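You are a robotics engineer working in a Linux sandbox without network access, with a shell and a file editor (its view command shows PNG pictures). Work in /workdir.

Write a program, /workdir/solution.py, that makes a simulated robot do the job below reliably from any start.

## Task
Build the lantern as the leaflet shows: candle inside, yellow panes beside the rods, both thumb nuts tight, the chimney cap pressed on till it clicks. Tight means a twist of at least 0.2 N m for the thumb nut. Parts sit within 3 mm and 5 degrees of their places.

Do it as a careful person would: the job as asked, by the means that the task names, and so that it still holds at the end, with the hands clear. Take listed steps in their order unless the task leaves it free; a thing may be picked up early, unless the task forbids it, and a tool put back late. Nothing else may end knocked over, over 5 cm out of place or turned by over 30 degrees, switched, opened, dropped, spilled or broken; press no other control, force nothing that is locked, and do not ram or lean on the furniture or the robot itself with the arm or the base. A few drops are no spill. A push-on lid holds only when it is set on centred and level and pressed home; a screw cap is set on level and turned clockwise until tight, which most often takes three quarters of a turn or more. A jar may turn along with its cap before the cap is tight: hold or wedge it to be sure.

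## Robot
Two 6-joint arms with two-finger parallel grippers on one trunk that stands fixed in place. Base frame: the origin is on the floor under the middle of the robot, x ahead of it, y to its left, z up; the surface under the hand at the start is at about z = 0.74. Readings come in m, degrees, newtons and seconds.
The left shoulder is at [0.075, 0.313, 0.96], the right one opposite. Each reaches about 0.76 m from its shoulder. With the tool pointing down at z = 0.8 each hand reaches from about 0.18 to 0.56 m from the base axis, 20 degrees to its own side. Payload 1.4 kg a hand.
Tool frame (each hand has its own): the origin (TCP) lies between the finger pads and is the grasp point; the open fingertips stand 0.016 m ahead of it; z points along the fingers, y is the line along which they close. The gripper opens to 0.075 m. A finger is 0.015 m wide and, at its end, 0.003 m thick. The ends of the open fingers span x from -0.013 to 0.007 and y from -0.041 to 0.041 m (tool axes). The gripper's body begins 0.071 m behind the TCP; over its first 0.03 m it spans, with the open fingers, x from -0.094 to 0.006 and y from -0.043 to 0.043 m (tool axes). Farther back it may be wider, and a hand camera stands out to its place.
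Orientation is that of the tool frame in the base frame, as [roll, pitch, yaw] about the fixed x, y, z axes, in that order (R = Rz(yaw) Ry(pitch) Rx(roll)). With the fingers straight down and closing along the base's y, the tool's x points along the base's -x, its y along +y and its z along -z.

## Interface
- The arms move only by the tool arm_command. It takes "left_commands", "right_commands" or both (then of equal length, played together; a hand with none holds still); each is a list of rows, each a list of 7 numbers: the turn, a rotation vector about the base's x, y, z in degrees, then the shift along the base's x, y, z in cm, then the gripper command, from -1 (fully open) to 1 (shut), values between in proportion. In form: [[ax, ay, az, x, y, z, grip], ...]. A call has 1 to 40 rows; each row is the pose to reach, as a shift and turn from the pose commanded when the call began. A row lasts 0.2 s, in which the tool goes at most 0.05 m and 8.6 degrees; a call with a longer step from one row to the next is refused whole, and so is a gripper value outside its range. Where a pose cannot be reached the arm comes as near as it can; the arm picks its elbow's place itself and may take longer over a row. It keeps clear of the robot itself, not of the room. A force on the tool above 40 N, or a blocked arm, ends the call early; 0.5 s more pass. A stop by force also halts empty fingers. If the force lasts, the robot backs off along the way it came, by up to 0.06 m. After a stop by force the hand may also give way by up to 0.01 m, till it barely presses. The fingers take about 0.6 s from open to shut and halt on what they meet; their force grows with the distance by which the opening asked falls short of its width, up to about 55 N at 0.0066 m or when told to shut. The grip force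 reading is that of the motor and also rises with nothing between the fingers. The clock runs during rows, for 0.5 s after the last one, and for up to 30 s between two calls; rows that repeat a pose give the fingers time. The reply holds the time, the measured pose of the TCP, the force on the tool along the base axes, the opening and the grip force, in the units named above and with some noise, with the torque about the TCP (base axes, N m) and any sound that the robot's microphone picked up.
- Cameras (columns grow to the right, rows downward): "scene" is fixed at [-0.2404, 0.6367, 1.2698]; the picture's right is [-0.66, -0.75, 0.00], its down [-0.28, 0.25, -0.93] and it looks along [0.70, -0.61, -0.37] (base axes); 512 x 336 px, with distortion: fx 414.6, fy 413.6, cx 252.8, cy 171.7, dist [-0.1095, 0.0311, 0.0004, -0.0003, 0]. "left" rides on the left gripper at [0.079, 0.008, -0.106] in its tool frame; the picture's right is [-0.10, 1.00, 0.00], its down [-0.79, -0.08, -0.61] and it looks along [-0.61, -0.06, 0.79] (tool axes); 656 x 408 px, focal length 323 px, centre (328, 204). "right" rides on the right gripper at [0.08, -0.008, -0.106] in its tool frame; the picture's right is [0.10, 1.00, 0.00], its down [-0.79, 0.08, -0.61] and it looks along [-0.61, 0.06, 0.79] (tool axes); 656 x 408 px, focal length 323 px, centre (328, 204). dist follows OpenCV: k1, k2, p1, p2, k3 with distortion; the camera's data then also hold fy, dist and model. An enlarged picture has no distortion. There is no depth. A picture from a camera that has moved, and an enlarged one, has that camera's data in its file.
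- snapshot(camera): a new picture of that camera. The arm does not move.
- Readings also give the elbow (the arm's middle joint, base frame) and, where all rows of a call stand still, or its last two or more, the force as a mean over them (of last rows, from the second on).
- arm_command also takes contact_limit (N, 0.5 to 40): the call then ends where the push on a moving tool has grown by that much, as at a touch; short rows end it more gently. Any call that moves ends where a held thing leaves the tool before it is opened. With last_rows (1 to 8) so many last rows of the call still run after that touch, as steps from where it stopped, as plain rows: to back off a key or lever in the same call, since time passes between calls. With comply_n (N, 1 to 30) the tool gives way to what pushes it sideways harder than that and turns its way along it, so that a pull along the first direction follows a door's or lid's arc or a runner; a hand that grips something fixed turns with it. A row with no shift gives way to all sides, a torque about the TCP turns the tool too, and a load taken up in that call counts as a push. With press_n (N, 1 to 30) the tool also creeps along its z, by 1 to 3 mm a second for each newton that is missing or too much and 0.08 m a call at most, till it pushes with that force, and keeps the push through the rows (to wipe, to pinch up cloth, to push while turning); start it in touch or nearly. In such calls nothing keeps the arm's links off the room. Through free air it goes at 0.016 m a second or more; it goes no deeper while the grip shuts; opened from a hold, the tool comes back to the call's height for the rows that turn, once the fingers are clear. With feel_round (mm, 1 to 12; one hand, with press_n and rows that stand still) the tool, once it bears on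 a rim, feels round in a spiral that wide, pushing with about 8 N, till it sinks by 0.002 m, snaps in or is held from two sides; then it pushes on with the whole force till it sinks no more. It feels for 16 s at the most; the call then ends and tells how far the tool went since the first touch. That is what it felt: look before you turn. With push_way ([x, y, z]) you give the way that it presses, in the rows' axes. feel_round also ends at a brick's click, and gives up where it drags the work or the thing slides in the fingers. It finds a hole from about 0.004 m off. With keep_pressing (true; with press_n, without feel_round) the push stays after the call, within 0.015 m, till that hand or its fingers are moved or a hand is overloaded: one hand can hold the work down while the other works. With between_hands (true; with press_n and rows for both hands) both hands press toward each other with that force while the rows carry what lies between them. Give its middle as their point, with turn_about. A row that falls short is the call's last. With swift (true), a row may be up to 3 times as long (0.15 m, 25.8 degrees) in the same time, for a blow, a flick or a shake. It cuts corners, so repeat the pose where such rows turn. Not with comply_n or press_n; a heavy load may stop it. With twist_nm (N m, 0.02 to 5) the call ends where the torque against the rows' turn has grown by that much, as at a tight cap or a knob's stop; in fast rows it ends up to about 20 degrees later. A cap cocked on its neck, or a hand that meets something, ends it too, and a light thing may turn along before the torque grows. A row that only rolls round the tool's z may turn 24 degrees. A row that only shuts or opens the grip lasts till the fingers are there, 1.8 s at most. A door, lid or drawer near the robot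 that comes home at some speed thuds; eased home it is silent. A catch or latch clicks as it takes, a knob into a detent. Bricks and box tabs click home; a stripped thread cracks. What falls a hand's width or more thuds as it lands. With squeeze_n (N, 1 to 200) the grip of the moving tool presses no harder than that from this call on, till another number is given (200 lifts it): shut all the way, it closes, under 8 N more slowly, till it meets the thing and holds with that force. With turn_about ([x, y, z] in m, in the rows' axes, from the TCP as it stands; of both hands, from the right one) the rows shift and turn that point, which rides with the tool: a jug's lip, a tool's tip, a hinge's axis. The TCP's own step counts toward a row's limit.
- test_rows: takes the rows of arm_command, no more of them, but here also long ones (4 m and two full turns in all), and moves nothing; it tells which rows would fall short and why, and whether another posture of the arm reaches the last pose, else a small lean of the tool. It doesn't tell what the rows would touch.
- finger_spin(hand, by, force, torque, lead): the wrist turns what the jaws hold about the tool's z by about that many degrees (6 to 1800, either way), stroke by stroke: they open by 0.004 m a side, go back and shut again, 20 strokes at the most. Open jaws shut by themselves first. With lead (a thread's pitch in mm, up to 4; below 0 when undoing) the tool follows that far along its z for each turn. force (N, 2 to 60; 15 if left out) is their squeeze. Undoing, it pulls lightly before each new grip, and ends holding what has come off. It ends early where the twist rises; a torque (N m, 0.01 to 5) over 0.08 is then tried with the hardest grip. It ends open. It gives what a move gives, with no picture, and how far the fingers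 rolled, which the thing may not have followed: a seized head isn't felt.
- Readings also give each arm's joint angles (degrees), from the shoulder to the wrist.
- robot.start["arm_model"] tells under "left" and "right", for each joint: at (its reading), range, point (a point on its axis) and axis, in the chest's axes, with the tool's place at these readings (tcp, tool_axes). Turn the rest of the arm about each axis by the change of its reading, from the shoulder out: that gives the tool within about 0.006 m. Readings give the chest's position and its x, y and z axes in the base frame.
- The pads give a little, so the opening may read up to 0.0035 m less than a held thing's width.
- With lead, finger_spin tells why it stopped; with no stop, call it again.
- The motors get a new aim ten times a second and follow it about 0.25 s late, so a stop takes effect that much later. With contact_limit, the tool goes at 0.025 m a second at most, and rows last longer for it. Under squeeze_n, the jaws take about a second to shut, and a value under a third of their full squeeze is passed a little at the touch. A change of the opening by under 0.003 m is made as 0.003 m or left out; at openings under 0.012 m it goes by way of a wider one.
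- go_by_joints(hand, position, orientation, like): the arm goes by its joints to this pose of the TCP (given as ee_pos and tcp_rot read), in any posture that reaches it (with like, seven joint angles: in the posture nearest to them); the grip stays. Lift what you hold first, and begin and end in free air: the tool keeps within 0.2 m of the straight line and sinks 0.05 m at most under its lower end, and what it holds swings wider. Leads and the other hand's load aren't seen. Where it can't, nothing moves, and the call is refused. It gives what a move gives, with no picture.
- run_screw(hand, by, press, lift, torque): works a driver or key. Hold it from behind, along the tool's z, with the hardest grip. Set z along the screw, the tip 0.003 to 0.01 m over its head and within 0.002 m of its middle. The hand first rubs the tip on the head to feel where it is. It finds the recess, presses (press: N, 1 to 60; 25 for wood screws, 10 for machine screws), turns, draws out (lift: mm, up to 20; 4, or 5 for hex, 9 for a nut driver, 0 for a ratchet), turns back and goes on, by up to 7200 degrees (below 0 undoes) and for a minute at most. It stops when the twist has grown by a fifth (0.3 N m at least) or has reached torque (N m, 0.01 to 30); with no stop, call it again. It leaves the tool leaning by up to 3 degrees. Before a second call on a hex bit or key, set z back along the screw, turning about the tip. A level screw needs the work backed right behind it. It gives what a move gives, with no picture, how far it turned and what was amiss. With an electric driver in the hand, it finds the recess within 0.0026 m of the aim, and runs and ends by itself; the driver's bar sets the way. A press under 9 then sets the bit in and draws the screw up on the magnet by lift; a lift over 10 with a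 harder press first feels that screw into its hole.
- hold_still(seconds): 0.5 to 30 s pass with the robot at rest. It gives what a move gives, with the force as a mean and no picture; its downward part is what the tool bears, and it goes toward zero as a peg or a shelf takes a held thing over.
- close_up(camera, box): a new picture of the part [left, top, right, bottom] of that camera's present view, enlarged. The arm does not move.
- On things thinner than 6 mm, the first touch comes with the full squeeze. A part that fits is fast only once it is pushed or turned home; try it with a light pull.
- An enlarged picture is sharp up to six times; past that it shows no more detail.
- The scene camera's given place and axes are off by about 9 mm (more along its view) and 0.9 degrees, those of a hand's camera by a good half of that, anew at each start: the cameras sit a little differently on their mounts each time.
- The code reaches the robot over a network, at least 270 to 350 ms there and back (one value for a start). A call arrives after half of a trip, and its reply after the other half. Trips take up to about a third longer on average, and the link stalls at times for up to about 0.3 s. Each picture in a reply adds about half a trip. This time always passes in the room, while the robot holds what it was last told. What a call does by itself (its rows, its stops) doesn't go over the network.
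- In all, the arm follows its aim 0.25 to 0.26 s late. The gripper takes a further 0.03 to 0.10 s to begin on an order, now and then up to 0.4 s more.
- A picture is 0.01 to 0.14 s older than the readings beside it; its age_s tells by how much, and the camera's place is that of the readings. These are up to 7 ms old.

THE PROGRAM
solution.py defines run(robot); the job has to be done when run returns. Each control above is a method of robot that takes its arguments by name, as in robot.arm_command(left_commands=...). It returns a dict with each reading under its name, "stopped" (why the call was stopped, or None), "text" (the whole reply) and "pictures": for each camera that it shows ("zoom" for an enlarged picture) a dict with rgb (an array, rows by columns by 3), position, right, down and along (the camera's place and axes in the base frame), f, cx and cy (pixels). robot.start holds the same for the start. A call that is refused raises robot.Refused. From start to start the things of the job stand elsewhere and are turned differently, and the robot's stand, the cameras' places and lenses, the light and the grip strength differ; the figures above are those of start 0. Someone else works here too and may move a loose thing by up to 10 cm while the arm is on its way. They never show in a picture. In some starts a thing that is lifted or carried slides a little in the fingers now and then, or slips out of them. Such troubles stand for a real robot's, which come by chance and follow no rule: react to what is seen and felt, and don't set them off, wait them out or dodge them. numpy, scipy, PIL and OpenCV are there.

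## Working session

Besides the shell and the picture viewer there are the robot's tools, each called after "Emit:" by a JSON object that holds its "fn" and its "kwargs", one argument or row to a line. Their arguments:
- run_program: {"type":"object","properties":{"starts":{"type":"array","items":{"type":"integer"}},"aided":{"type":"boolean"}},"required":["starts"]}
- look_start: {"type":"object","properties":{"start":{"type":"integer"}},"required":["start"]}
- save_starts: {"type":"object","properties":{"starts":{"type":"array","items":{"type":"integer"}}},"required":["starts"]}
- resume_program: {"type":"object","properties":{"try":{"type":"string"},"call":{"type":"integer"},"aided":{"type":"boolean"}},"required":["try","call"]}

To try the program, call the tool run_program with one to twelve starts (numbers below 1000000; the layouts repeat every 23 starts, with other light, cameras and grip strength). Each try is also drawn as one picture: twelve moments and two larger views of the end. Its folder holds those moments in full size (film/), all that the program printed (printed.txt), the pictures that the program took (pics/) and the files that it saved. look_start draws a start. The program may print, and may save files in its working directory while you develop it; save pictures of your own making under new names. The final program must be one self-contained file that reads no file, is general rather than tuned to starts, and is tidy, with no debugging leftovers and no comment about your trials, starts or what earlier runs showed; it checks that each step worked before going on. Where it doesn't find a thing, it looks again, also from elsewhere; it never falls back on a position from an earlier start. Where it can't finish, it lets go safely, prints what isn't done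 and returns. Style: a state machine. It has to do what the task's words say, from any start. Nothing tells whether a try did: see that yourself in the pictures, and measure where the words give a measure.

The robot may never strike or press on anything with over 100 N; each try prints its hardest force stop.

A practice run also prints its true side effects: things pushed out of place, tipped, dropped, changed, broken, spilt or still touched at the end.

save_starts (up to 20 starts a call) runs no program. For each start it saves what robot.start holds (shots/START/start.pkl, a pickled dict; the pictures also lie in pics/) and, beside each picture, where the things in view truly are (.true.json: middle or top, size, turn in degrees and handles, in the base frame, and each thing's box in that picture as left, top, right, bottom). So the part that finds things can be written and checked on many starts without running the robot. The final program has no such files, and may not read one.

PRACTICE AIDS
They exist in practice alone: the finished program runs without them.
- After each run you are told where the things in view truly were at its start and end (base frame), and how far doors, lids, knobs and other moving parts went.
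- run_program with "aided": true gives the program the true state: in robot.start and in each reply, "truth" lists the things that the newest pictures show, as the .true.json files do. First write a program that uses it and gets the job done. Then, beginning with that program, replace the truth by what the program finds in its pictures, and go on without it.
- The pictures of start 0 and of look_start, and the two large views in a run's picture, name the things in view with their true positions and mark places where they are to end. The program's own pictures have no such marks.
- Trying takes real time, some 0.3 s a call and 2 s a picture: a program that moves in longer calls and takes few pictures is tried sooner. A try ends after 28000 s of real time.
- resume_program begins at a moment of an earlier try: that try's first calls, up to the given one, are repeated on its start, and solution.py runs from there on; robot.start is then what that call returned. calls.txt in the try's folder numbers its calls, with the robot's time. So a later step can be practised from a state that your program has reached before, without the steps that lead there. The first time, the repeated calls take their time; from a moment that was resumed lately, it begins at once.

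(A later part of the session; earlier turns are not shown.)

```bash
cd /workdir; cat src/55_arm.py src/60_workplace.py
```

```text
# ---------------------------------------------------------------- the arms


class Trouble(Exception):
    """A step went wrong in a way that another attempt may put right."""


Lens = namedtuple("Lens", "size f centre")


def read_tool(reply, hand):
    R = Rotation.from_euler("xyz", reply[f"{hand}_tcp_rot"], degrees=True).as_matrix()
    return pose(reply[f"{hand}_ee_pos"], R)


def read_camera(data):
    axes = np.column_stack([data["right"], data["down"], data["along"]])
    return pose(data["position"], Rotation.from_matrix(axes).as_matrix())


class Arm:
    """One arm. Its joints are springs with friction: forces are made by aiming past the wanted
    angles, and a fading shake frees the joints where the tool has to stand exactly."""

    SHAKE = vec(1, 1, -1, 1, 1, 1)
    FADE = (1, -0.85, 0.7, -0.6, 0.5, -0.4, 0.3, -0.2, 0.1, 0)
    FRICTION = vec(0.15, 0.6, 0.2, 0.2, 0.1, 0.1)
    GENTLY = 0.5
    OPEN = 75 * MM

    def __init__(self, robot, hand, calibration):
        self.robot, self.hand, self.calibration = robot, hand, calibration
        self.held, self.busy_with, self.grip, self.heard = None, None, -1.0, ""
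        data = robot.start["pictures"][hand]
        self.lens = Lens(vec(*np.shape(data["rgb"])[1::-1]), data["f"], vec(data["cx"], data["cy"]))
        self.read(robot.start)
        self.take_stock()

    def read(self, reply):
        self.q = backward(self.hand, read_tool(reply, self.hand))
        self.opening, self.moment = reply[f"{self.hand}_opening"], reply[f"{self.hand}_moment"]
        self.heard += reply["text"].partition("heard:")[2]

    def take_stock(self):
        """Go on from the measured pose."""
        self.goal, self.commanded = self.q, forward(self.hand, self.q)

    @property
    def pose(self):
        return self.calibration.tool(self.hand, self.q)

    @property
    def aimed(self):
        """The pose that the tool was last sent to."""
        return self.calibration.tool(self.hand, self.goal)

    @property
    def camera(self):
        return self.calibration.camera(self.hand, self.q)

    @property
    def shape(self):
        return hand_shape(self.opening, True)

    @property
    def clicked(self):
        """Whether a catch has been heard to take since the hand last took hold of something."""
        return "snap" in self.heard or "click" in self.heard

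    def joints(self, T):
        return self.calibration.joints(self.hand, T)

    def room(self, T):
        return joint_room(self.joints(T))

    def aim(self, q, push=(0, 0, 0), at=(0, 0, 0)):
        """The pose to command so that at the angles q the tool bears its load and pushes."""
        torques = joint_torques(self.hand, q, push, at)
        if self.held:
            centre = apply(self.held.local, self.held.shape.middle)
            torques += joint_torques(self.hand, q, Z * self.held.kind.weight, centre)
        return forward(self.hand, np.clip(q + torques / JOINT_SPRING, JOINT_LOW, JOINT_HIGH))

    def row(self, aim, start):
        rotation = turn_of(aim[:3, :3] @ start[:3, :3].T)
        return [float(v) for v in (*rotation, *100 * (origin(aim) - origin(start)), self.grip)]

    def play(self, joints, push=(0, 0, 0), at=(0, 0, 0), **options):
        self.goal = joints[-1]
        return send({self: [self.aim(q, push, at) for q in joints]}, **options)

    def line(self, T, stride, start=None):
        """Joint angles along a straight line, a stride apart."""
        start = self.aimed if start is None else start
        step = step_between(start, T)
        count = int(max(length(step[:3]), length(step[3:]) * 4 * MM) / stride) + 1
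        return [self.joints(between(start, T, (k + 1) / count)) for k in range(count)]

    def move(self, T, stride=15 * MM, **options):
        """Go straight to a pose, leading each joint by what its friction would hold it back."""
        joints = self.line(T, stride)
        lead = self.FRICTION * np.clip((joints[-1] - self.q) / 0.5, -1, 1)
        self.play([q + lead for q in joints], **options)
        self.goal = joints[-1]

    def settle(self, lead_in, size=1.0, **options):
        """Go along the joint angles and come to rest exactly on the last; for free air only."""
        q = lead_in[-1]
        self.play([*lead_in, *(q + size * f * self.SHAKE for f in self.FADE)], **options)
        miss = self.q - q
        trust = np.clip(np.abs(miss).max() / 0.3 - 0.3, 0.2, 1)
        self.commanded = forward(self.hand, backward(self.hand, self.commanded) + trust * miss)
        return length(origin(self.pose) - origin(self.aimed))

    def twist(self, joints, **options):
        """Turn what is gripped along the joint angles, bearing lightly on it; gives the torque felt."""
        self.play(joints, -2 * Z, **options)
        return self.moment[2]

    def grips(self, kind):
        """Whether the fingers are shut on something as thick as this kind of thing."""
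        return self.grip > 0.99 and max(kind.width - 4, kind.width / 2) < self.opening / MM < kind.width + 3

    def grip_for(self, opening):
        return float(np.clip(1 - 2 * opening / self.OPEN, -1, 1))

    def set_fingers(self, opening, **options):
        self.grip = self.grip_for(opening)
        self.play([self.goal], **options)

    def shut(self, squeeze):
        self.set_fingers(0, squeeze_n=squeeze)
        self.play([self.goal] * 2)


def send(moves, **options):
    """Command each arm's list of poses, all arms together; gives the last reply."""
    arms, longest = list(moves), vec(0.045, 7.5) * (3 if options.get("swift") else 1)
    stages = [[arm.commanded for arm in arms]]
    for aims in zip(*moves.values()):
        pairs = list(zip(stages[-1], aims))
        steps = np.array([step_between(*pair) for pair in pairs]).reshape(-1, 2, 3)
        count = int((np.linalg.norm(steps, axis=2) / longest).max()) + 1
        stages += [[between(*pair, (k + 1) / count) for pair in pairs] for k in range(count)]
    while len(stages) > 1:
        rows = np.array([[arm.row(aim, arm.commanded) for arm, aim in zip(arms, aims)]
                         for aims in stages[1:41]])
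        count = int((np.linalg.norm(rows[:, :, :3], axis=2).max(1) < 175).cumprod().sum())
        commands = {f"{arm.hand}_commands": rows[:count, k].tolist() for k, arm in enumerate(arms)}
        reply, stages = arms[0].robot.arm_command(**commands, **options), stages[count:]
        stopped = reply["stopped"] or next((key for key in reply if "out of reach" in key), None)
        for arm, aim in zip(arms, stages[0]):
            arm.commanded = aim
            arm.read(reply)
            if stopped:
                arm.take_stock()
        if stopped:
            raise Trouble(stopped)
    return reply
# ---------------------------------------------------------------- the workplace

# Ways to look at something: heading, steepness, distance, and the camera's roll and pan.
VIEWS = np.array(list(itertools.product(
    range(-120, 121, 15), range(22, 90, 8), (0.8, 1, 1.2, 1.45, 1.75), range(-70, 71, 35), (-22, 0, 22))))
PARKED = {hand: pose((0.29, root[1], 1.04), tool_axes(0, 20)) for hand, root in ROOTS.items()}


class Thing:
    """A part or a fixture; it rides on its parent, which may be another thing or an arm."""

    def __init__(self, kind, T, parent=None):
        self.kind, self.shape = kind, kind.shape
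        self.parent, self.local, self.slot = parent, T, None
        self.fitted = self.lost = False
        self.fast = self.shape not in FASTENERS

    @property
    def pose(self):
        return self.local if self.parent is None else self.parent.pose @ self.local

    @property
    def centre(self):
        return apply(self.pose, self.shape.middle)

    def put(self, T, parent=None):
        self.local, self.parent = T if parent is None else inverse(parent.pose) @ T, parent


class Workplace:
    """The two arms and the things that are known to be around them; plans moves between them."""

    MARGIN, LIMBS_APART = 22 * MM, 140 * MM
    CLEAR_SIGHT = 20.0

    def __init__(self, robot):
        self.robot = robot
        self.calibration = Calibration({
            hand: inverse(read_tool(robot.start, hand)) @ read_camera(robot.start["pictures"][hand])
            for hand in ROOTS})
        self.left, self.right = self.arms = [Arm(robot, hand, self.calibration) for hand in ROOTS]
        self.things, self.setbacks, self.chance = [], 0, np.random.default_rng(0)

    def other(self, arm):
        return self.right if arm is self.left else self.left

    def named(self, name):
        return [thing for thing in self.things if thing.kind.name == name]

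    @property
    def base(self):
        return self.named("base")[0]

    @property
    def rack(self):
        return self.named("rack")[0]

    def group(self, thing):
        """A thing with all that rides on it."""
        return [other for other in self.things if thing in (other, other.parent)]

    def whole(self, thing):
        """What a thing stands in, or else the thing itself."""
        return thing.parent if thing.parent in self.things else thing

    def obstacles(self, *ignored):
        return [Blocker(PLATFORM, np.eye(4), 10 * MM), Blocker(TRUNK, np.eye(4), 0),
                *(Blocker(thing.shape, thing.pose, 0) for thing in self.things if thing not in ignored)]

    def other_hand(self, arm):
        other = self.other(arm)
        return Blocker(other.shape, other.pose, 30 * MM)

    def gap(self, bodies, T, obstacles, limit=MARGIN):
        """How far bodies (shape and pose on the tool) stay from everything, the tool being at T."""
        gap = limit
        for shape, local in bodies:
            place = T @ local
            gap = min(gap, apply(place, shape.corners)[:, 2].min() - TABLE)
            for other in obstacles:
                reach = max(gap, 1 * MM) + other.margin
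                gap = min(gap, gap_between(shape, place, other.shape, other.pose, reach) - other.margin)
        return gap

    def elbow_room(self, arm, q, beside):
        """How far an arm at the angles q stays from itself, and from the other arm at the angles beside."""
        apart = cdist(limbs(arm.hand, q), limbs(self.other(arm).hand, beside)).min() - self.LIMBS_APART
        return min(apart, fold_room(arm.hand, q))

    @staticmethod
    def bodies(arm):
        return [(arm.shape, np.eye(4))] + ([(arm.held.shape, arm.held.local)] if arm.held else [])

    def route(self, arm, goal):
        """Joint angles that take the tool to the goal, clear of everything; None if no way is found."""
        bodies, obstacles = self.bodies(arm), [*self.obstacles(arm.held), self.other_hand(arm)]
        first, last, ends = arm.goal, arm.joints(goal), [arm.aimed, goal]

        def clearance(q, T):
            return min(self.gap(bodies, T, obstacles), self.elbow_room(arm, q, self.other(arm).q))

        end_gaps = [clearance(q, T) - 3 * MM for q, T in zip((first, last), ends)]
        if end_gaps[1] < -3 * MM:
            return None
        lowest = min(T[2, 3] for T in ends) - 5 * MM

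        def free(q):
            T = self.calibration.tool(arm.hand, q)
            needed = min(self.MARGIN, *(gap + 0.15 * length(origin(T) - origin(end))
                                        for gap, end in zip(end_gaps, ends)))
            return T[2, 3] > lowest and T[0, 3] < 0.72 and clearance(q, T) > needed - 0.1 * MM

        stops = [arm.joints(rise(T, height)) for T in ends for height in (0.02, 0.04, 0.07, 0.1, 0.15)]
        stops += [first + share * (last - first) + self.chance.normal((0, -0.5, -0.3, 0, 0, 0)) * size
                  for share, size in itertools.product((0, 0.5, 1), np.geomspace(4, 30, 40))]
        return shortest_way(np.vstack([first, last, np.clip(stops, JOINT_LOW + 2, JOINT_HIGH - 2)]), free)

    def travel(self, arm, T, exact=False, ask_way=True):
        if not exact and near(arm.aimed, T, 5 * MM, 2):
            return
        path = self.route(arm, T)
        if path is None and ask_way:
            self.park(self.other(arm))
            path = self.route(arm, T)
        if path is None:
            raise Trouble(f"no free way for the {arm.hand} arm")
        if exact:
            arm.settle(path)
        else:
            arm.play(path)

    def park(self, arm):
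        self.travel(arm, PARKED[arm.hand], ask_way=False)

    def vantage(self, arm, subject, points, distance, elevation, azimuth=None, tried=(), beside=None):
        """A pose of the tool from which its camera shows the points, unlike the views tried and
        clear of the other hand, parked or at the poses beside. After setbacks the choice varies."""
        target, mount = points.mean(0), self.calibration.mount(arm.hand)
        if azimuth is None:
            azimuth = heading(target - ROOTS[arm.hand])
        turned_by, steep, stretch, roll, pan = VIEWS.T
        sights = np.array([toward(*angles) for angles in zip(azimuth + turned_by, -steep)])
        costs = np.square([turned_by / 35, (steep - elevation) / 16, np.log(stretch) / 0.3, roll / 45, pan / 16]).sum(0)
        costs += sum(8 * np.exp((sights @ old - 1) / 0.06) for old in tried)
        costs += self.chance.random(len(VIEWS)) * min(2 * self.setbacks, 6)
        other = self.other(arm)
        beside = beside or [PARKED[other.hand]]
        bodies, postures = self.bodies(arm), [other.joints(T) for T in beside]
        obstacles = [*self.obstacles(arm.held), *(Blocker(other.shape, T, 15 * MM) for T in beside)]
        blockers = [*self.blockers(arm, subject)[1:], *(Blocker(other.shape, T, 0) for T in beside[:1])]
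        foreground = np.array([(target[0] - 0.07, target[1], TABLE)])
        best, least = None, math.inf
        for k in np.argsort(costs):
            if costs[k] >= least:
                break
            sight, eye = sights[k], target - sights[k] * distance * stretch[k]
            R = turn(sight * roll[k]) @ tool_axes(heading(sight), 90 - steep[k] - self.CLEAR_SIGHT)
            R = R @ turn(mount[:3, 1] * pan[k])
            T = pose(eye - R @ origin(mount), R)
            q = arm.joints(T)
            room = min([0.03, *(self.elbow_room(arm, q, posture) for posture in postures)]) if joint_room(q) > 5 else 0
            if room > 0.015:
                room = self.gap(bodies, T, obstacles, room)
            if room > 0.015:
                cost = (costs[k] + 300 * (0.03 - room) + 12 * hidden(eye, points, blockers).mean()
                        + 6 * PLATFORM.hides(eye, foreground, 0)[0])
                if cost < least:
                    best, least = T, cost
                    self.view_cost = cost, VIEWS[k]  #DBG
        if best is None:
            raise Trouble(f"no place for the {arm.hand} arm to look from")
        return best

    def blockers(self, arm, subject):
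        """What may hide the subject's things from an arm's camera."""
        other = self.other(arm)
        return [Blocker(other.shape, other.pose, 6 * MM), Blocker(PLATFORM, np.eye(4), 8 * MM),
                *(Blocker(thing.shape, thing.pose, 1 * MM) for thing in self.things
                  if thing not in subject and thing.shape is not BOARD)]

    def look(self, arm, points=None, most=4.0):
        """A picture from the arm's camera, enlarged as far as the points stay in it."""
        if points is None:
            data = self.robot.snapshot(camera=arm.hand)["pictures"][arm.hand]
        else:
            box = zoom_box(arm.lens, arm.camera, points, most)
            data = self.robot.close_up(camera=arm.hand, box=box)["pictures"]["zoom"]
        picture = Picture(data, arm.camera)
        picture.mask_out(hand_shape(arm.opening), arm.pose, picture.f / 60)
        picture.tag = (arm.hand, self.robot.calls, arm.q)  #DBG
        return picture


def shortest_way(stops, free):
    """The shortest way from the first of these joint angles to the second, by way of any others."""
    strides = (stops[:, None] - stops) / JOINT_STRIDE
    costs, counts = np.linalg.norm(strides, axis=2) + 1, np.abs(strides).max(2).astype(int) + 1

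    @lru_cache(maxsize=None)
    def passable(a, b):
        steps = np.linspace(stops[a], stops[b], 2 * counts[a, b] + 1)[1:-1]
        return all(free(steps[k]) for k in np.argsort((np.arange(len(steps)) * 0.618 + 0.5) % 1))

    for stop in range(2, len(stops)):
        if not passable(0, 1) and not free(stops[stop]):
            costs[stop] = costs[:, stop] = np.inf
    for _ in range(500):
        onward, legs = dijkstra(costs, indices=1, return_predecessors=True)[1], []
        if onward[0] < 0:
            break
        while not legs or legs[-1][1] != 1:
            start = legs[-1][1] if legs else 0
            legs.append((start, onward[start]))
        blocked = next((leg for leg in legs if not passable(*leg)), None)
        if blocked is None:
            return [q for a, b in legs for q in np.linspace(stops[a], stops[b], counts[a, b] + 1)][1:]
        costs[blocked] = costs[blocked[::-1]] = np.inf
    return None


def zoom_box(lens, place, points, most):
    size, seen = lens.size, apply(inverse(place), points)
    pixels = seen[:, :2] / np.maximum(seen[:, 2:], 0.02) * lens.f + lens.centre
    low, high = np.clip(pixels.min(0) - 14, 0, size), np.clip(pixels.max(0) + 14, 0, size)
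    half = size / 2 * np.clip(((high - low) / size).max(), 1 / most, 0.98)
    middle = np.clip((low + high) / 2, half, size - half)
    return [float(v) for v in (*(middle - half), *(middle + half))]
```

```bash
cd /workdir; cat src/70_handling.py; awk '$1>=205 && $1<=245' runs/058_start309/trace.txt | cut -c1-260
```

```text
# ---------------------------------------------------------------- handling things

LIFT = 35 * MM
BODY_PLAY = 0.08  # room kept between the hand and the table, for each metre behind the grasp point
TILTS = (0, *(sign * tilt for tilt in (10, 20, 30, 45, 52, 60, 75, 90, 120, 135) for sign in (1, -1)))
BITE = 8 * MM  # about how far ahead of the grasp point the pads bear

# grip: the tool's pose in the thing's frame; end: the pose that the thing is taken to, if any.
Plan = namedtuple("Plan", "arm grip end")


def grips(kind, tilts, lowers=(0,)):
    """The ways to hold a thing, at its usual point or so much lower, best first: a cost, and the
    grips that its symmetry makes alike."""
    period, found = kind.spin or kind.sides, []
    sides = range(0, 360 if any(kind.hold[:2]) else period, kind.sides)
    for tilt, shallower, side, lower in itertools.product(tilts, range(0, 16 - kind.depth, 4)[:3], sides, lowers):
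        R = tool_axes(side, tilt)
        G = pose((kind.hold - R[:, 2] * (kind.depth + shallower) - Z * lower) * MM, R)
        alike = [pose(R=turn(Z * spin)) @ G for spin in range(0, 360, period)]
        found.append(((tilt / 25) ** 2 + shallower, alike))
    return sorted(found, key=lambda entry: entry[0])


def rim_grips():
    """The ways to take a pane by its rim, each with a cost for how far it has to tip to lie flat in the fingers."""
    places = [vec(i, 0, k) for i, k in itertools.product(np.linspace(-1, 1, 7), repeat=2) if 1 in (abs(i), abs(k))]
    for place, way, slant, side in itertools.product(places, range(0, 360, 15), range(-40, 41, 10), (0, 180)):
        R = turn(Y * way) @ turn(X * slant) @ turn(Z * side)
        if R[:, 2] @ unit(np.trunc(place)) < -0.45:
            yield (slant / 15) ** 2, pose(PANE.middle + place * (PANE.extent - 8 * MM) - R[:, 2] * BITE, R)


def wide_for(kind):
    """The opening with which the fingers go round a thing."""
    return min(Arm.OPEN, (kind.width + 22) * MM)


def narrow_for(kind):
    """The opening with which the fingers leave a thing."""
    return (kind.width + 12) * MM


def backed(T, kind):
    """The tool's pose T, drawn back till the fingers are clear of a thing."""
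    top = kind.shape.corners[:, 2].max() - kind.hold[2] * MM
    return T @ pose(-Z * max(45 * MM, top + 28 * MM))


class Handler(Finder):
    """Takes hold of things, carries them and slides them over the table."""

    def strain(self, arm, kind, T, opening, obstacles, lift=0.0):
        """How awkward it is to hold something with the tool at T and to lift it from there;
        infinite if the arm or the room does not allow it."""
        poses, room, gap, other = [T, backed(T, kind), rise(T, lift)], math.inf, 12 * MM, self.other(arm)
        for P in poses:
            room = min(room, arm.room(P))
            if room < 3:
                return math.inf
        if self.elbow_room(arm, arm.joints(T), other.joints(PARKED[other.hand])) < 0:
            return math.inf
        hand = hand_shape(opening, True)
        play = BODY_PLAY * np.maximum(-hand.corners[:, 2], 0)
        gap = min(gap, (apply(T, hand.corners)[:, 2] - play).min() - TABLE)
        for P in poses:
            gap = self.gap([(hand, np.eye(4))], P, obstacles, gap)
            if gap < 1.1 * MM:
                return math.inf
        return 16 / room + 10 * MM / gap + (arm.joints(T)[5] / 90) ** 2

    def plan(self, thing, targets, arms, tilts=TILTS, lift=LIFT, lowers=(0,)):
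        """The best way to take a thing in one grip to the first target that allows it, or None.
        After setbacks the choice varies."""
        kind, here, best, least = thing.kind, self.obstacles(), None, math.inf
        ways = list(itertools.product(grips(kind, tilts, lowers), arms))

        @lru_cache(maxsize=None)
        def taking(way):
            (_, alike), arm = ways[way]
            return [self.strain(arm, kind, thing.pose @ G, wide_for(kind), here, LIFT)
                    + self.chance.random() * min(self.setbacks, 2) for G in alike]

        for target in targets:
            there = [*self.obstacles(thing), Blocker(thing.shape, target, 0)]
            for way, ((cost, alike), arm) in enumerate(ways):
                if cost + 2 < least and cost + min(taking(way)) < least:
                    first = taking(way)
                    last = [self.strain(arm, kind, target @ G, narrow_for(kind), there, lift) for G in alike]
                    if cost + min(first) + min(last) < least:
                        grip, least = alike[np.argmin(first)], cost + min(first) + min(last)
                        best = Plan(arm, grip, target @ alike[np.argmin(last)] @ inverse(grip))
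            if best:
                break
        return best

    def plan_rim(self, pane):
        """The best way to take a fallen pane by some free stretch of its rim, or None."""
        obstacles, best, least = self.obstacles(), None, math.inf
        for (cost, G), arm in itertools.product(rim_grips(), (self.right, self.left)):
            cost += (arm is self.left) + self.chance.random() * min(self.setbacks, 2)
            if cost < least and (pane.pose @ G)[2, 2] < 0.1:
                cost += self.strain(arm, pane.kind, pane.pose @ G, wide_for(pane.kind), obstacles, 2 * LIFT)
                if cost < least:
                    best, least = Plan(arm, G, None), cost
        say("plan_rim", least, *((best.arm.hand, pane.pose @ best.grip, "slant", angle_between(best.grip[:3, 2], Y) - 90) if best else ()))  #DBG
        return best

    def sweeps(self, thing, way):
        """The things that one would brush by sliding a thing through these poses."""
        return [other for other in self.things if other not in self.group(thing) and any(
            gap_between(thing.shape, T, other.shape, other.pose, 15 * MM) < 15 * MM for T in way)]

    def plan_slide(self, thing, way, arms):
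        """The best plans, one for each arm, to slide a thing through the poses; None if there are none."""
        kind, group, choices = thing.kind, self.group(thing), []
        stages = [(T, [*self.obstacles(*group), *(Blocker(part.shape, T @ inverse(thing.pose) @ part.pose, 0)
                                                  for part in group)])
                  for T in (way[0], way[-1], way[len(way) // 2])]
        for arm in arms:
            choices.append([])
            for cost, alike in grips(kind, (0, 10, 20, 30, 40, 50)):
                G = min(alike, key=lambda G: length(origin(way[-1] @ G) - ROOTS[arm.hand]))
                for T, obstacles in stages:
                    if cost < math.inf:
                        cost += self.strain(arm, kind, T @ G, wide_for(kind), obstacles) / 2
                if cost < math.inf:
                    choices[-1].append((cost, Plan(arm, G, way[-1])))
        hand = hand_shape(wide_for(kind), True)
        for team in sorted(itertools.product(*choices), key=lambda team: sum(cost for cost, _ in team)):
            places = [(plan.grip, backed(plan.grip, kind)) for _, plan in team]
            if len(team) == 1 or all(gap_between(hand, A, hand, B, 0.04) > 0.035
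                                     for A, B in itertools.product(*places)):
                return [plan for _, plan in team]
        return None

    def refresh(self, arm, thing, more_doubt=0):
        """Look at a thing, or at what it stands in, and put its pose right; tells if it is there."""
        whole = self.whole(thing)
        things, shape = self.frame(whole)
        picture = self.look(arm, apply(whole.pose, shape.corners), 3)
        if whole is self.base:
            return self.anchor(arm, picture)
        picture.blockers = self.blockers(arm, things)
        tilt = 2 if whole.shape is ROOF or whole.parent else 0.5
        doubt = self.doubt(arm, whole.pose, vec(3, 3, tilt) * MM, vec(tilt, tilt, 2)) + more_doubt
        fit = locate(picture, shape, whole.pose, doubt, enough=0.8)
        note(f"refresh {whole.kind.name}", [picture], shape, fit, step_between(whole.pose, fit.pose))  #DBG
        if fit.share < 0.68 or fit.count < 30:
            return False
        whole.put(fit.pose, whole.parent)
        return True

    def take_hold(self, thing, plans):
        kind = thing.kind
        for arm, grip, _ in plans:
            arm.grip = arm.grip_for(wide_for(kind))
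            self.travel(arm, backed(thing.pose @ grip, kind), exact=True, ask_way=arm is plans[0].arm)
            if not self.refresh(arm, thing):
                thing.lost = thing.shape is POST
                self.whole(thing).lost = True
                raise Trouble(f"the {kind.name} is not where it was")
        for arm, grip, _ in plans:
            T, arm.busy_with, arm.heard = thing.pose @ grip, kind, ""
            above = between(backed(T, kind), T, 0.2)
            miss = arm.settle([*arm.line(above, 10 * MM), *arm.line(T, 10 * MM, above)], Arm.GENTLY)
            say("at grasp", step_between(T, arm.pose))  #DBG
            if miss > 6 * MM:
                self.whole(thing).lost = True
                raise Trouble(f"the fingers met something on their way to the {kind.name}")
            arm.shut(kind.squeeze)
            say("shut", arm.opening, step_between(T, arm.pose))  #DBG
        if not all(plan.arm.grips(kind) for plan in plans):
            thing.lost = self.whole(thing).lost = True
            raise Trouble(f"the fingers missed the {kind.name}")

    def let_go(self, kind, *arms):
        """Take the strain off what the fingers hold, open them and draw back."""
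        with suppress(Trouble):
            send({arm: [arm.aim(arm.q)] * 2 for arm in arms})
        for arm in arms:
            arm.goal, arm.held = arm.q, None
            arm.set_fingers(narrow_for(kind))
        for arm in arms:
            arm.busy_with = None
            arm.move(backed(arm.aimed, kind), 8 * MM)

    def pick_up(self, thing, plan, lift=LIFT):
        arm, holder = plan.arm, thing.parent
        self.take_hold(thing, [plan])
        thing.put(arm.pose @ centred(thing.shape, inverse(arm.pose) @ thing.pose, inverse(plan.grip)), arm)
        arm.held = thing
        if holder is self.other(arm):
            self.let_go(thing.kind, holder)
        arm.move(rise(arm.aimed, lift), 7 * MM)
        if not arm.grips(thing.kind):
            raise Trouble(f"the {thing.kind.name} slipped out of the fingers")

    def rake(self, thing):
        """Draw a lying post sideways toward an arm with its open fingers, if there is room."""
        arm, across = self.nearest_arm(thing.centre), unit(np.cross(Z, thing.pose[:3, 2]))
        across *= math.copysign(1, across @ (ROOTS[arm.hand] - thing.centre))
        start = pose(level(thing.centre - 21 * MM * across) + Z * (TABLE + 21 * MM), tool_axes(heading(-across), 35))
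        others = self.obstacles(thing)
        pull = max((turn(Z * slant) @ across * 70 * MM for slant in (0, 20, -20, 40, -40)), key=lambda pull: min(
            gap_between(POST, shifted(thing.pose, pull), other.shape, other.pose, 10 * MM) for other in others))
        end = shifted(start, pull)
        if all(self.strain(arm, thing.kind, T, Arm.OPEN, others, LIFT) < math.inf for T in (start, end)):
            arm.grip = arm.grip_for(Arm.OPEN)
            self.travel(arm, rise(start, LIFT), exact=True)
            arm.settle(arm.line(start, 8 * MM), Arm.GENTLY)
            arm.move(end, 6 * MM)
            arm.move(shifted(end, 2 * LIFT * Z - 0.4 * pull), 10 * MM)

    def slide(self, thing, way, plans):
        """Slide a thing through the poses, pulling as hard as its friction turns out to need."""
        self.take_hold(thing, plans)
        arms, force = [plan.arm for plan in plans], thing.kind.weight / len(plans)
        grips_now = [inverse(thing.pose) @ arm.pose for arm in arms]
        for T in [*way[1:], *[way[-1]] * 4]:
            ends = [T @ grip for grip in grips_now]
            pulls = [level(origin(end) - origin(arm.pose)) for arm, end in zip(arms, ends)]
            if max(map(length, pulls)) < 5 * MM:
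                continue
            low = Z * (0.5 * thing.kind.hold[2] * MM)
            send({arm: [arm.aim(arm.joints(between(arm.pose, end, share)), unit(pull) * force - Z, -low @ end[:3, :3])
                        for share in (0.25, 0.5, 0.75, 1, 1)] for arm, end, pull in zip(arms, ends, pulls)})
            lag = np.mean([(origin(end) - origin(arm.pose)) @ unit(pull) for arm, end, pull in zip(arms, ends, pulls)])
            force = float(np.clip(force + 90 * lag, 0, 12))
            say("slide", T, force, *(step_between(end, arm.pose) for arm, end in zip(arms, ends)), [a.opening for a in arms])  #DBG
        miss = np.mean([origin(arm.pose) - origin(end) for arm, end in zip(arms, ends)], axis=0)
        if thing is self.base:
            self.calibration.place_base(shifted(way[-1], level(miss)), 4 * MM, 3)
        else:
            thing.put(shifted(way[-1], level(miss)))
        self.let_go(thing.kind, *arms)
        if not self.refresh(arms[0], thing):
            thing.lost = True
            raise Trouble(f"the {thing.kind.name} did not come along")


def centred(shape, found, planned):
    """Where a thing comes to lie in the tool's frame as the fingers shut on it."""
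    point, R = apply(inverse(planned), BITE * Z), planned[:3, :3]
    if shape is PANE:
        R = swing(R[:, 1], Y * R[1, 1]) @ R
    return pose(apply(found, point) * (1, 0, 1) - R @ point, R)


def sliding(arm):
    """The covariance that a held thing's pose gets from sliding a little between the fingers."""
    rates = frame_rates(arm.pose, arm.held.pose)
    return rates @ spread(vec(2, 0, 2) * MM, vec(0, 2, 0)) @ rates.T
205 t432 shut 0.0025 [-0.56 -0.74 -0.67  0.   -0.13  0.04]
206 t434/538/32 ===== insert 
210 t447 anchor share 0.94 n 673 [[285.7 -17.3 740.3] yaw 75.5 lean 0.2] [-0.31 -2.32  0.34 -0.15  0.07 -0.23] 
211 t447 anchor share 0.90 n 540 [[282.7 -16.6 740.3] yaw 75.6 lean 0.1] [-0.33  0.77  0.35 -0.01 -0.05 -0.03] 
211 t447 observe red pane share 0.89 n 275 [[335.1 -25.1 886.4] yaw -103.8 lean 0.6] [-2.29  0.21  1.6   0.05  0.68  0.04]  
212 t452 poised [ 1.0577  0.1321 -0.5068]
213 t455 poised [ 0.9523 -0.7934  1.9066]
214 t458 poised [-0.2804  1.4654 -0.6231]
215 t460 lowered [ 0.1043 -0.9936 94.2098] [-0.15, 0.07, 0.3, -0.5, 0.15, 0.18]
216 t460 anchor share 0.96 n 701 [[283.9 -17.1 740. ] yaw 75.5 lean 0.2] [-0.52 -0.48  0.01  0.06 -0.16 -0.1 ] 
217 t460 anchor share 0.90 n 576 [[283.6 -16.8 741.1] yaw 75.6 lean 0.2] [-0.2  -0.13  1.07 -0.14 -0.15 -0.06] 
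217 t460 observe red pane share 0.92 n 256 [[331.8 -29.9 858.1] yaw -104.4 lean 0.1] [-0.02 -0.24  0.51  0.04 -0.02 -0.04]  
218 t465 pushed [-0.5286  0.4894  0.1073] [-0.13, -0.44, -0.56, 1.06, 0.23, 0.15]
218 t465/592/34 ===== leave 
222 t470 anchor share 0.90 n 626 [[283.5 -17.9 740.4] yaw 75.6 lean 0.0] [-1.16 -0.35  0.44  0.04 -0.03 -0.03] 
223 t470 anchor share 0.92 n 1155 [[284.1 -16.1 740. ] yaw 75.7 lean 0.1] [ 0.84 -0.42 -0.01 -0.08 -0.    0.11] 
223 t470 observe red pane share 0.98 n 124 [[331.8 -29.1 762. ] yaw -104.3 lean 0.0] [ 0.   -0.12 -1.99  0.04 -0.01  0.04]  
223 t470/602/34 ===== choose 
223 t470/602/34 ===== fetch red pane
226 t484 refresh rack share 0.80 n 341 [[445.1 255.2 740. ] yaw -5.7 lean 0.3] [ 1.31  0.95  0.1  -0.12 -0.1   0.25]
227 t488 at grasp [ 0.36  0.55  0.05 -0.11  0.07  0.13]
229 t492 shut 0.0025 [ 0.4   0.95  0.04 -0.09  0.07  0.22]
230 t494/626/35 ===== insert 
234 t511 anchor share 0.70 n 1422 [[287.4 -17.2 740.9] yaw 75.6 lean 0.4] [ 0.55 -3.93  0.9   0.33 -0.21 -0.09] 
235 t511 anchor share 0.73 n 427 [[283.4 -18.1 739.2] yaw 75.4 lean 0.7] [-1.29 -0.32 -0.8  -0.66 -0.32 -0.27] 
235 t511 TROUBLE insert the base is not where it was
235 t511/666/41 ===== recover 
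235 t511/666/41 ===== find 
235 t511/666/41 ===== review 
236 t519 TROUBLE review stopped in row 5 (left hand): the held thing left the tool; the commanded pose is now the measured one
236 t519/676/42 ===== recover 
239 t524/681/42 ===== find 
239 t524/681/42 ===== review 
241 t528 anchor share 0.76 n 1317 [[284.1 -15.9 739.7] yaw 75.7 lean 0.1] [ 0.99 -0.45 -0.28  0.09 -0.12  0.03] 
243 t534 anchor share 0.77 n 1235 [[282.7 -17.1 740.5] yaw 75.8 lean 0.1] [-0.87  0.98  0.49  0.06  0.06  0.19] 
243 t534/696/47 ===== find 
```

```bash
cd /workdir; ls runs/058_start309/dbg | awk -F_ '$1>=222 && $1<=300' | head -60; grep -a -n "" runs/058_start309/replies.txt | sed -n '1,3p' | cut -c1-300; grep -a "^23[0-9] " runs/058_start309/replies.txt | cut -c1-500; cat dev/vp.py; cat src/65_finding.py
```

```text
222_anchor.pkl
223_anchor.pkl
223_observe_red_pane.pkl
226_refresh_rack.pkl
234_anchor.pkl
235_anchor.pkl
241_anchor.pkl
243_anchor.pkl
247_seen_at_red_pane.pkl
256_identify_red_pane.pkl
278_identify_red_pane.pkl
286_identify_red_pane.pkl
292_seen_at_red_pane.pkl
300_identify_red_pane.pkl
1:#1 snapshot {'camera': 'left'} taken
2:#2 snapshot {'camera': 'right'} taken
3:#3 arm_command {'left_commands': 10} t: 4.0 | left_ee_pos: [0.2913, 0.3014, 1.0358] | left_tcp_rot: [179.9, 18.9, 179.9] | left_force: [2.6, 1.3, 0.7] | left_moment: [0.01, -0.01, -0.1] | left_opening: 0.075 | left_gripper_force: 0.0 | left_joint angles: [-0.3, -15.2, 0.0, 104.6, 71.7, 89.9, -0.4]
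"""vp.py ncols scale RUN/NNN ... : whole pictures of saved fits (plain), upright"""
from base import *
ims=[]
for a in sys.argv[3:]:
    r,n=a.split('/')
    f=glob.glob(f'/workdir/runs/{r}/dbg/{n}*.pkl')[0]
    d=load(f); ps=d[1] if isinstance(d[0],str) else d[0]
    for p in ps: ims.append(draw(p,[],float(sys.argv[2]),txt=a[4:]))
show(ims,int(sys.argv[1]))
# ---------------------------------------------------------------- finding things

REGION = vec(0.14, -0.62), vec(0.72, 0.6)
# Places from which a hand looks round: x, y, heading and tilt.
LOOKOUTS = {"left": [(0.28, 0.24, -8, 27), (0.29, 0.16, -20, 14), (0.29, 0.36, 5, 18), (0.24, 0.2, -30, 0)],
            "right": [(0.28, -0.17, 5, 26), (0.3, -0.16, 5, 13), (0.3, -0.34, 0, 18), (0.24, -0.2, 30, 0)]}
# How a pane may stand where grooves hide and guide its sides: about home, or at any height.
IN_GROOVES = [spread(vec(0.7, 0.5, z) * MM, vec(0.2, 0.5, 0.2)) for z in (2, 8)]


def attitudes(kind, step):
    """The ways in which a part may lie."""
    spins = np.arange(0, kind.spin or 1, step)
    found = [turn(Z * spin) for spin in spins]
    for lean in kind.leans[1:]:
        headings = np.arange(0, 1 if lean == 180 else 360, step if lean > 45 else 2 * step)
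        found += [turn(Z * way) @ turn(Y * lean) for way in headings]
    return found


def spots_of(kind, picture, within):
    """Spots in the patches of a part's colour that a picture shows within a mask."""
    height, least = TABLE + min(kind.shape.extent[2], 0.03), min(0.2 * kind.shape.radius ** 2, 3e-4)
    mask = (picture.colours[kind.colours[0]] & within).astype(np.uint8)
    mask = cv2.morphologyEx(mask, cv2.MORPH_OPEN, np.ones((3, 3), np.uint8))
    labels = cv2.connectedComponents(mask)[1]
    v, u = np.nonzero(labels)
    spots, labels = picture.at_height(np.column_stack([u, v]), height), labels[v, u]
    areas = picture.local(spots)[:, 2] ** 3 / (picture.eye[2] - height) / picture.f ** 2
    inside = ((spots[:, :2] > REGION[0]) & (spots[:, :2] < REGION[1])).all(1)
    found = []
    for label in np.nonzero(np.bincount(labels, areas * inside) > least)[0]:
        patch, area = spots[inside & (labels == label)], areas[inside & (labels == label)]
        cells = ((patch - patch.min(0)) // 0.065).astype(int) @ (1, 100, 0)
        found += [patch[cells == cell].mean(0) for cell in np.unique(cells)
                  if area[cells == cell].sum() > least]
    return found


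class Finder(Workplace):
    """Finds things in the pictures of the hand cameras and keeps the calibration up to date."""

    def see_fingers(self, arm):
        """Learn how the camera sits on the hand, against another background if need be."""
        given, shape = self.calibration.given_mounts[arm.hand], hand_shape(arm.opening)
        guesses = [pose(vec(x, 0, z) * MM) for x, z in itertools.product((-8, 0, 8), range(-14, 15, 7))]
        for number in range(len(LOOKOUTS[arm.hand])):
            picture = Picture(self.robot.snapshot(camera=arm.hand)["pictures"][arm.hand], given, 0.05 * MM)
            starts = best_first(search(picture, shape, guesses, 40, 4, keep_height=False))[:6]
            fit = max((fit_edges([picture], shape, np.eye(4), spread(5 * MM, 0.35), [start], (20, 12, 6, 3))
                       for _, start in starts), key=lambda fit: fit.share)
            note("fingers", [picture], shape, fit)  #DBG
            if fit.share > 0.8:
                return self.calibration.see_fingers(arm.hand, inverse(given) @ fit.pose, fit.info)
            self.look_round(arm, number)
        raise Trouble(f"the {arm.hand} fingers are not seen well")

    def look_round(self, arm, number):
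        """Go to a lookout and take a picture."""
        x, y, yaw, tilt = LOOKOUTS[arm.hand][number]
        self.travel(arm, pose((x, y, 1.0 + 0.002 * tilt), tool_axes(yaw, tilt)))
        picture = self.look(arm)
        picture.blockers = self.blockers(arm, ())
        return picture

    def floor(self, spot):
        """The height of what lies under a spot."""
        for name, top in (("base", 24), ("board", 10), ("rack", 10)):
            for thing in self.named(name):
                if not thing.lost and (np.abs(apply(inverse(thing.pose), spot)[:2]) < thing.shape.extent[:2]).all():
                    return TABLE + top * MM
        return TABLE

    @staticmethod
    def lies_on(fixture, thing):
        """Whether a thing is wholly off the table and over a fixture."""
        over = np.abs(apply(inverse(fixture.pose), thing.centre)[:2]) < fixture.shape.extent[:2]
        return over.all() and apply(thing.pose, thing.shape.corners)[:, 2].min() > TABLE + 6 * MM

    def resting(self, picture, shape, R, spot):
        """The pose of a part that is turned by R, rests on what is under it and is seen at a spot."""
        corners = (shape.corners - shape.middle) @ R.T
        foot = corners[corners[:, 2] < corners[:, 2].min() + 0.3 * MM].mean(0)
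        pixel = picture.pixels(spot)
        spot = picture.at_height(pixel, TABLE + 5 * MM - foot[2])
        spot = picture.at_height(pixel, self.floor(spot + foot) - foot[2])
        return pose(spot - R @ shape.middle, R)

    def doubt(self, arm, T, shift, angle):
        """The covariance of a thing's seen pose, with so much doubt of its own."""
        return self.calibration.doubt(arm.hand, arm.q, T) + spread(shift, angle)

    def find_large(self, arm, picture, kind, shape):
        """The best fit of one of the large, upright things in a picture."""
        guesses, within = [], picture.unclaimed()
        for spot in spots_of(kind, picture, within):
            place = vec(*spot[:2], self.floor(spot))
            guesses += [pose(place, R) for R in attitudes(kind, 10)]
        found = best_first(search(picture, shape, guesses, 54, 3))[:30]
        found = best_first([(score * picture.coloured(shape, T, kind.colours, within), T)
                            for score, T in found])
        best = None
        for _, T in found[:4]:
            tilt = 4 if shape is ROOF else 1
            doubt = self.doubt(arm, T, vec(12, 12, 3 * tilt) * MM, vec(tilt, tilt, 5))
            fit = locate(picture, shape, T, doubt, rounds=2)
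            if picture.coloured(shape, fit.pose, kind.colours, within) > 0.55 and fit.count > 40:
                best = max(best or fit, fit, key=lambda f: f.share)
                if best.share > 0.88:
                    break
        note(f"large {kind.name}", [picture], shape, best)  #DBG
        return best

    def frame(self, thing, without=None):
        """A thing with what stands firmly on it: the things, and their joint shape."""
        things = [thing, *(other for other in self.group(thing)
                           if other not in (thing, without) and other.shape in (POST, ROOF))]
        shape = Shape(thing.shape.smooth)
        for other in things:
            shape.add(other.shape, np.eye(4) if other is thing else other.local)
        return things, shape

    def anchor(self, arm, picture, without=None):
        """Place a picture by the base that it shows, and learn from the difference."""
        things, shape = self.frame(self.base, without)
        picture.blockers, picture.slack = self.blockers(arm, things), 0.1 * MM
        doubt = self.doubt(arm, self.base.pose, 0, 0)
        fit = locate(picture, shape, self.base.pose, doubt, rounds=5)
        good = fit.share > 0.73 and fit.count > 60
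        note("anchor", [picture], shape, fit, step_between(self.base.pose, fit.pose), Quiet((self.base.pose, doubt)))  #DBG
        if good:
            seen = inverse(picture.place) @ fit.pose
            self.calibration.see_base(arm.hand, arm.q, seen, fit.info)
            picture.place = self.base.pose @ inverse(seen)
        picture.slack = 0.25 * MM if good else 1.5 * MM
        return good

    def lookouts(self, first):
        """Pictures from one lookout after the other, by the given arm first, if its hand is empty."""
        for arm in (first, self.other(first)):
            for number in range(0 if arm.held else len(LOOKOUTS[arm.hand])):
                yield arm, self.look_round(arm, number)

    def find_base(self):
        base, shape = self.base, self.frame(self.base)[1]
        seen = self.find_fixture(self.right, base.kind, shape, base)
        before = yaw_of(base.pose)
        self.calibration.place_base(flat_pose(*seen[:2, 3], TABLE, before + wrap(yaw_of(seen) - before, 180)), 15 * MM, 4)

    def view_base(self, arm, swing_by, elevation):
        things, shape = self.frame(self.base)
        points = apply(self.base.pose, shape.corners)
        azimuth = heading(self.base.centre - ROOTS[arm.hand]) + swing_by
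        self.travel(arm, self.vantage(arm, things, points, 0.3, elevation, azimuth))
        return self.anchor(arm, self.look(arm, points, 2))

    def find_fixture(self, first, kind, shape, stale=None):
        """The pose of a large thing; stale is that thing, if it was known to be somewhere else."""
        best, share = None, 0.66
        for arm, picture in self.lookouts(first):
            picture.blockers = self.blockers(arm, self.group(stale) if stale else ())
            fit = self.find_large(arm, picture, kind, shape)
            if fit and fit.share > share:
                spot = picture.at_height(picture.pixels(origin(fit.pose)), TABLE)
                best, share = fit.pose if shape is ROOF else flat_pose(*spot, yaw_of(fit.pose)), fit.share
            if share > 0.75:
                break
        if best is None:
            raise Trouble(f"the {kind.name} is nowhere to be seen")
        return best

    def seen_at(self, kind, T):
        """Where two views show a part that is thought to be near the pose T; None if they don't."""
        shape, spot = kind.shape, apply(T, kind.shape.middle)
        arm = self.nearest_arm(spot)
        pictures = self.views(arm, spot, shape.radius + 15 * MM, [])
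        doubt = self.doubt(arm, T, 0, 0) + (IN_GROOVES[0] if shape is PANE else spread(4 * MM, 2))
        starts = [locate(picture, shape, T, doubt, 0.8).pose for picture in pictures]
        fit = fit_edges(pictures, shape, T, doubt, starts, (6, 4, 3))
        coloured = max(picture.coloured(shape, fit.pose, kind.colours, picture.clear > 0) for picture in pictures)
        note(f"seen_at {kind.name}", pictures, shape, fit, step_between(T, fit.pose), coloured)  #DBG
        there = length(level(origin(fit.pose) - origin(T))) < 12 * MM
        if there and fit.share > 0.72 and fit.count > 25 and coloured > 0.2:
            return wick_up(pictures, fit.pose) if shape is CANDLE else fit.pose
        return None

    def nearest_arm(self, spot):
        return min(self.arms, key=lambda arm: length(spot - ROOTS[arm.hand]) + bool(arm.held))

    def views(self, arm, spot, radius, tried, elevations=(54, 36)):
        """Pictures of a spot and so much round it, each from a side that has not been tried."""
        points = spot + radius * np.vstack([np.eye(3), -np.eye(3)]) * (0.4, 0.4, 0.1) + Z * 5 * MM
        pictures = []
        for elevation in elevations:
            self.travel(arm, self.vantage(arm, (), points, max(0.24, 3 * radius), elevation, tried=tried))
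            picture = self.look(arm, spot + 2.5 * (points - spot), 3.5)
            picture.blockers = self.blockers(arm, ())
            pictures.append(picture)
            tried.append(unit(spot - picture.eye))
        return pictures

    def candidates(self, picture, kinds):
        """Where small parts of these kinds may be, likeliest first."""
        found = []
        for kind in kinds:
            within = picture.clear > 0 if kind.shape is CANDLE else picture.unclaimed(RACK)
            for spot in spots_of(kind, picture, within):
                guesses = [self.resting(picture, kind.shape, R, spot) for R in attitudes(kind, 30)]
                reach = 0.8 * kind.shape.radius * picture.f / length(spot - picture.eye)
                for score, T in best_first(search(picture, kind.shape, guesses, reach, 1))[:3]:
                    score *= picture.coloured(kind.shape, T, kind.colours, within)
                    found.append((score, apply(T, kind.shape.middle)))
        spots = []
        for score, spot in best_first(found):
            if score > 0.03 and all(length(spot - other) > 25 * MM for _, other in spots):
                spots.append((score, spot))
        say("candidates", [kind.name for kind in kinds], [(round(float(s), 2), (p * 1e3).round().tolist()) for s, p in spots[:5]]) if kinds and "robot" in DEV else 0  #DBG
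        return [spot for _, spot in spots]

    def resting_fits(self, pictures, kind, spot):
        """Fits of a part near a spot, two for each of the leans at which it may rest."""
        shape, turns, found = kind.shape, attitudes(kind, 15), []
        for picture in pictures:
            guesses = [self.resting(picture, shape, R, spot) for R in turns]
            pixels_per_metre = picture.f / length(spot - picture.eye)
            scale = int(np.clip(shape.radius * pixels_per_metre / 20, 2, 4))
            found.append(search(picture, shape, guesses, 0.025 * pixels_per_metre, scale))
        ranked = best_first([(sum(score for score, _ in views), [T for _, T in views]) for views in zip(*found)])
        for lean in kind.leans:
            for _, starts in [entry for entry in ranked if abs(lean_of(entry[1][0]) - lean) < 1][:2]:
                doubt = spread(6 * MM, vec(1, 1, 8 if kind.spin else 0.1) * (10 if lean % 180 else 1))
                yield fit_edges(pictures, shape, between(*starts, 0.5), doubt, starts, (12, 8, 5, 3))

    def fits(self, pictures, kind, spot):
        if kind.shape is PANE:
            return pane_fits(pictures, kind.colours[0], spot)
        return [*self.resting_fits(pictures, kind, spot), *(post_fits(pictures, spot) if kind.shape is POST else ())]

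    def readings(self, pictures, kinds, spot):
        """What two views may show near a spot: a score, a kind and a fit each. A part that is
        upside down is favoured, for it shows the edges of an upright one and more."""
        for kind in kinds:
            for fit in self.fits(pictures, kind, spot):
                coloured = max(picture.coloured(kind.shape, fit.pose, kind.colours, picture.clear > 0)
                               for picture in pictures)
                shown = min(1, fit.count / 250) if kind.shape in (POST, PANE) else 1
                shown *= length(apply(fit.pose, kind.shape.middle) - spot) < (0.25 if kind.shape is PANE else 0.1)
                favour = 0.08 if upside_down(fit.pose) and fit.share > 0.76 else 0.03 * (lean_of(fit.pose) < 5)
                yield fit.share * shown * min(1, 2 * coloured) + favour, kind, fit

    def identify(self, pictures, kinds, spot):
        """The part that two views of a spot show: a score, its kind and its pose."""
        tried = best_first(self.readings(pictures, kinds, spot))
        score, kind, fit = tried[0]
        middle = apply(fit.pose, kind.shape.middle)
        if score > 0.4 and length(middle - spot) > max(10 * MM, kind.shape.radius / 2):
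            tried = best_first([*tried, *self.readings(pictures, kinds, middle)])
        score, kind, fit = tried[0]
        note(f"identify {kind.name}", pictures, kind.shape, fit, Quiet((spot,)), [(round(s, 2), k.name, round(lean_of(f.pose))) for s, k, f in tried[:5]])  #DBG
        return score, kind, fit.pose

    def examine(self, spot, kinds):
        """Look closely at a spot; gives the part that lies there, or None."""
        arm, tried = self.nearest_arm(spot), []
        radius = max(kind.shape.radius + (50 if kind.shape in (POST, PANE) else 15) * MM for kind in kinds)
        elevations = (70, 54, 36, 54) if any(kind.shape is PANE for kind in kinds) else (54, 36)
        for _ in range(2):
            pictures = self.views(arm, spot, radius, tried, elevations)
            score, kind, T = self.identify(pictures, kinds, spot)
            if score > 0.76:
                return Thing(kind, squared(kind, wick_up(pictures, T) if kind.shape is CANDLE else T))
            if score < 0.6:
                break
            spot = apply(T, kind.shape.middle)
        return None

    def suspects(self, wanted, strays):
        """Spots where the wanted parts may lie, each with the kinds to expect there: first where
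        lost parts were last, then what the lookouts show."""
        for thing in strays:
            if thing.shape is PANE and thing.slot is not None:
                slot = origin(self.rack.pose @ thing.slot)
                yield level(thing.centre + slot) / 2 + Z * (TABLE + 40 * MM), [thing.kind]
            elif thing.shape in (CANDLE, *FASTENERS) and length(level(thing.centre - self.base.centre)) > BASE.radius:
                yield level(thing.centre) + Z * (self.floor(thing.centre) + thing.shape.extent[2]), [thing.kind]
        named, from_rack = [], any(KINDS[name].shape in (POST, PANE) for name in wanted)
        for _, picture in self.lookouts(self.left if from_rack else self.right):
            for colour in ("brass", "white", "red"):
                kinds = [KINDS[name] for name in sorted(set(wanted)) if KINDS[name].colours[0] == colour]
                spots = [spot for spot in self.candidates(picture, kinds)
                         if sum(length(spot - old) < 20 * MM for old in named) < 2]
                for spot in spots[:1 + sum(KINDS[name] in kinds for name in wanted)]:
                    named.append(spot)
                    yield spot, kinds

    def taken(self, spot, reach):
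        """Whether a known thing has its middle within reach of a spot."""
        return any(length(spot - thing.centre) < reach for thing in self.things)

    def find_small(self, wanted, strays):
        """Look for parts, given as a list of names with one entry for each, till all are found."""
        wanted = list(wanted)
        for spot, kinds in self.suspects(wanted, strays):
            if self.taken(spot, 20 * MM) or not any(kind.name in wanted for kind in kinds):
                continue
            thing = self.examine(spot, kinds)
            if thing and thing.kind.name in wanted and not self.taken(thing.centre, 12 * MM):
                wanted.remove(thing.kind.name)
                self.things.append(thing)
                if self.lies_on(self.rack, thing):
                    thing.put(thing.pose, self.rack)
                    thing.slot = thing.local
                if thing.shape is PANE:
                    thing.slot = next((stray.slot for stray in strays if stray.kind is thing.kind), None)
                say("found", thing.kind.name, thing.pose)  #DBG
            if not wanted:
                return
        raise Trouble(f"not to be seen: {', '.join(wanted)}")


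def upside_down(T):
    return lean_of(T) > 120


def end_for_end(shape):
    """The motion that stands a shape on its head in its own place."""
    return pose(2 * shape.middle, turn(Y * 180))


def squared(kind, T):
    """The same pose of a round part, but with its y axis level."""
    axis = T[:3, 2]
    if kind.spin or abs(axis[2]) > 0.9999:
        return T
    across = unit(np.cross(Z, axis))
    return pose(origin(T), np.column_stack([np.cross(across, axis), across, axis]))


def wick_up(pictures, T):
    """Of a candle's two poses, end for end, the one in which the pictures show its wick."""
    def evidence(P):
        wick = apply(P, [(0, 0, z * MM) for z in np.linspace(60.5, 65, 6)])
        seen = []
        for picture in pictures:
            pixels = picture.pixels(wick)
            shown = picture.shows(pixels) & ~hidden(picture.eye, wick, [*picture.blockers, Blocker(CANDLE, P, 0)])
            if shown.sum() > 3:
                size = int(3 * MM * picture.f / length(wick[0] - picture.eye)) | 1
                light = picture.tones[:, :, 0]
                around = cv2.morphologyEx(light, cv2.MORPH_CLOSE, np.ones((size, size)))
                thin = cv2.dilate(1 - (light + 0.01) / (around + 0.01), np.ones((size, size)))
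                seen.append(np.median(sample(thin, pixels[shown][None])))
        return np.mean(seen) if seen else 0.38
    flipped = T @ end_for_end(CANDLE)
    say("wick", evidence(T), evidence(flipped), T)  #DBG
    return max(T, flipped, key=evidence)
```

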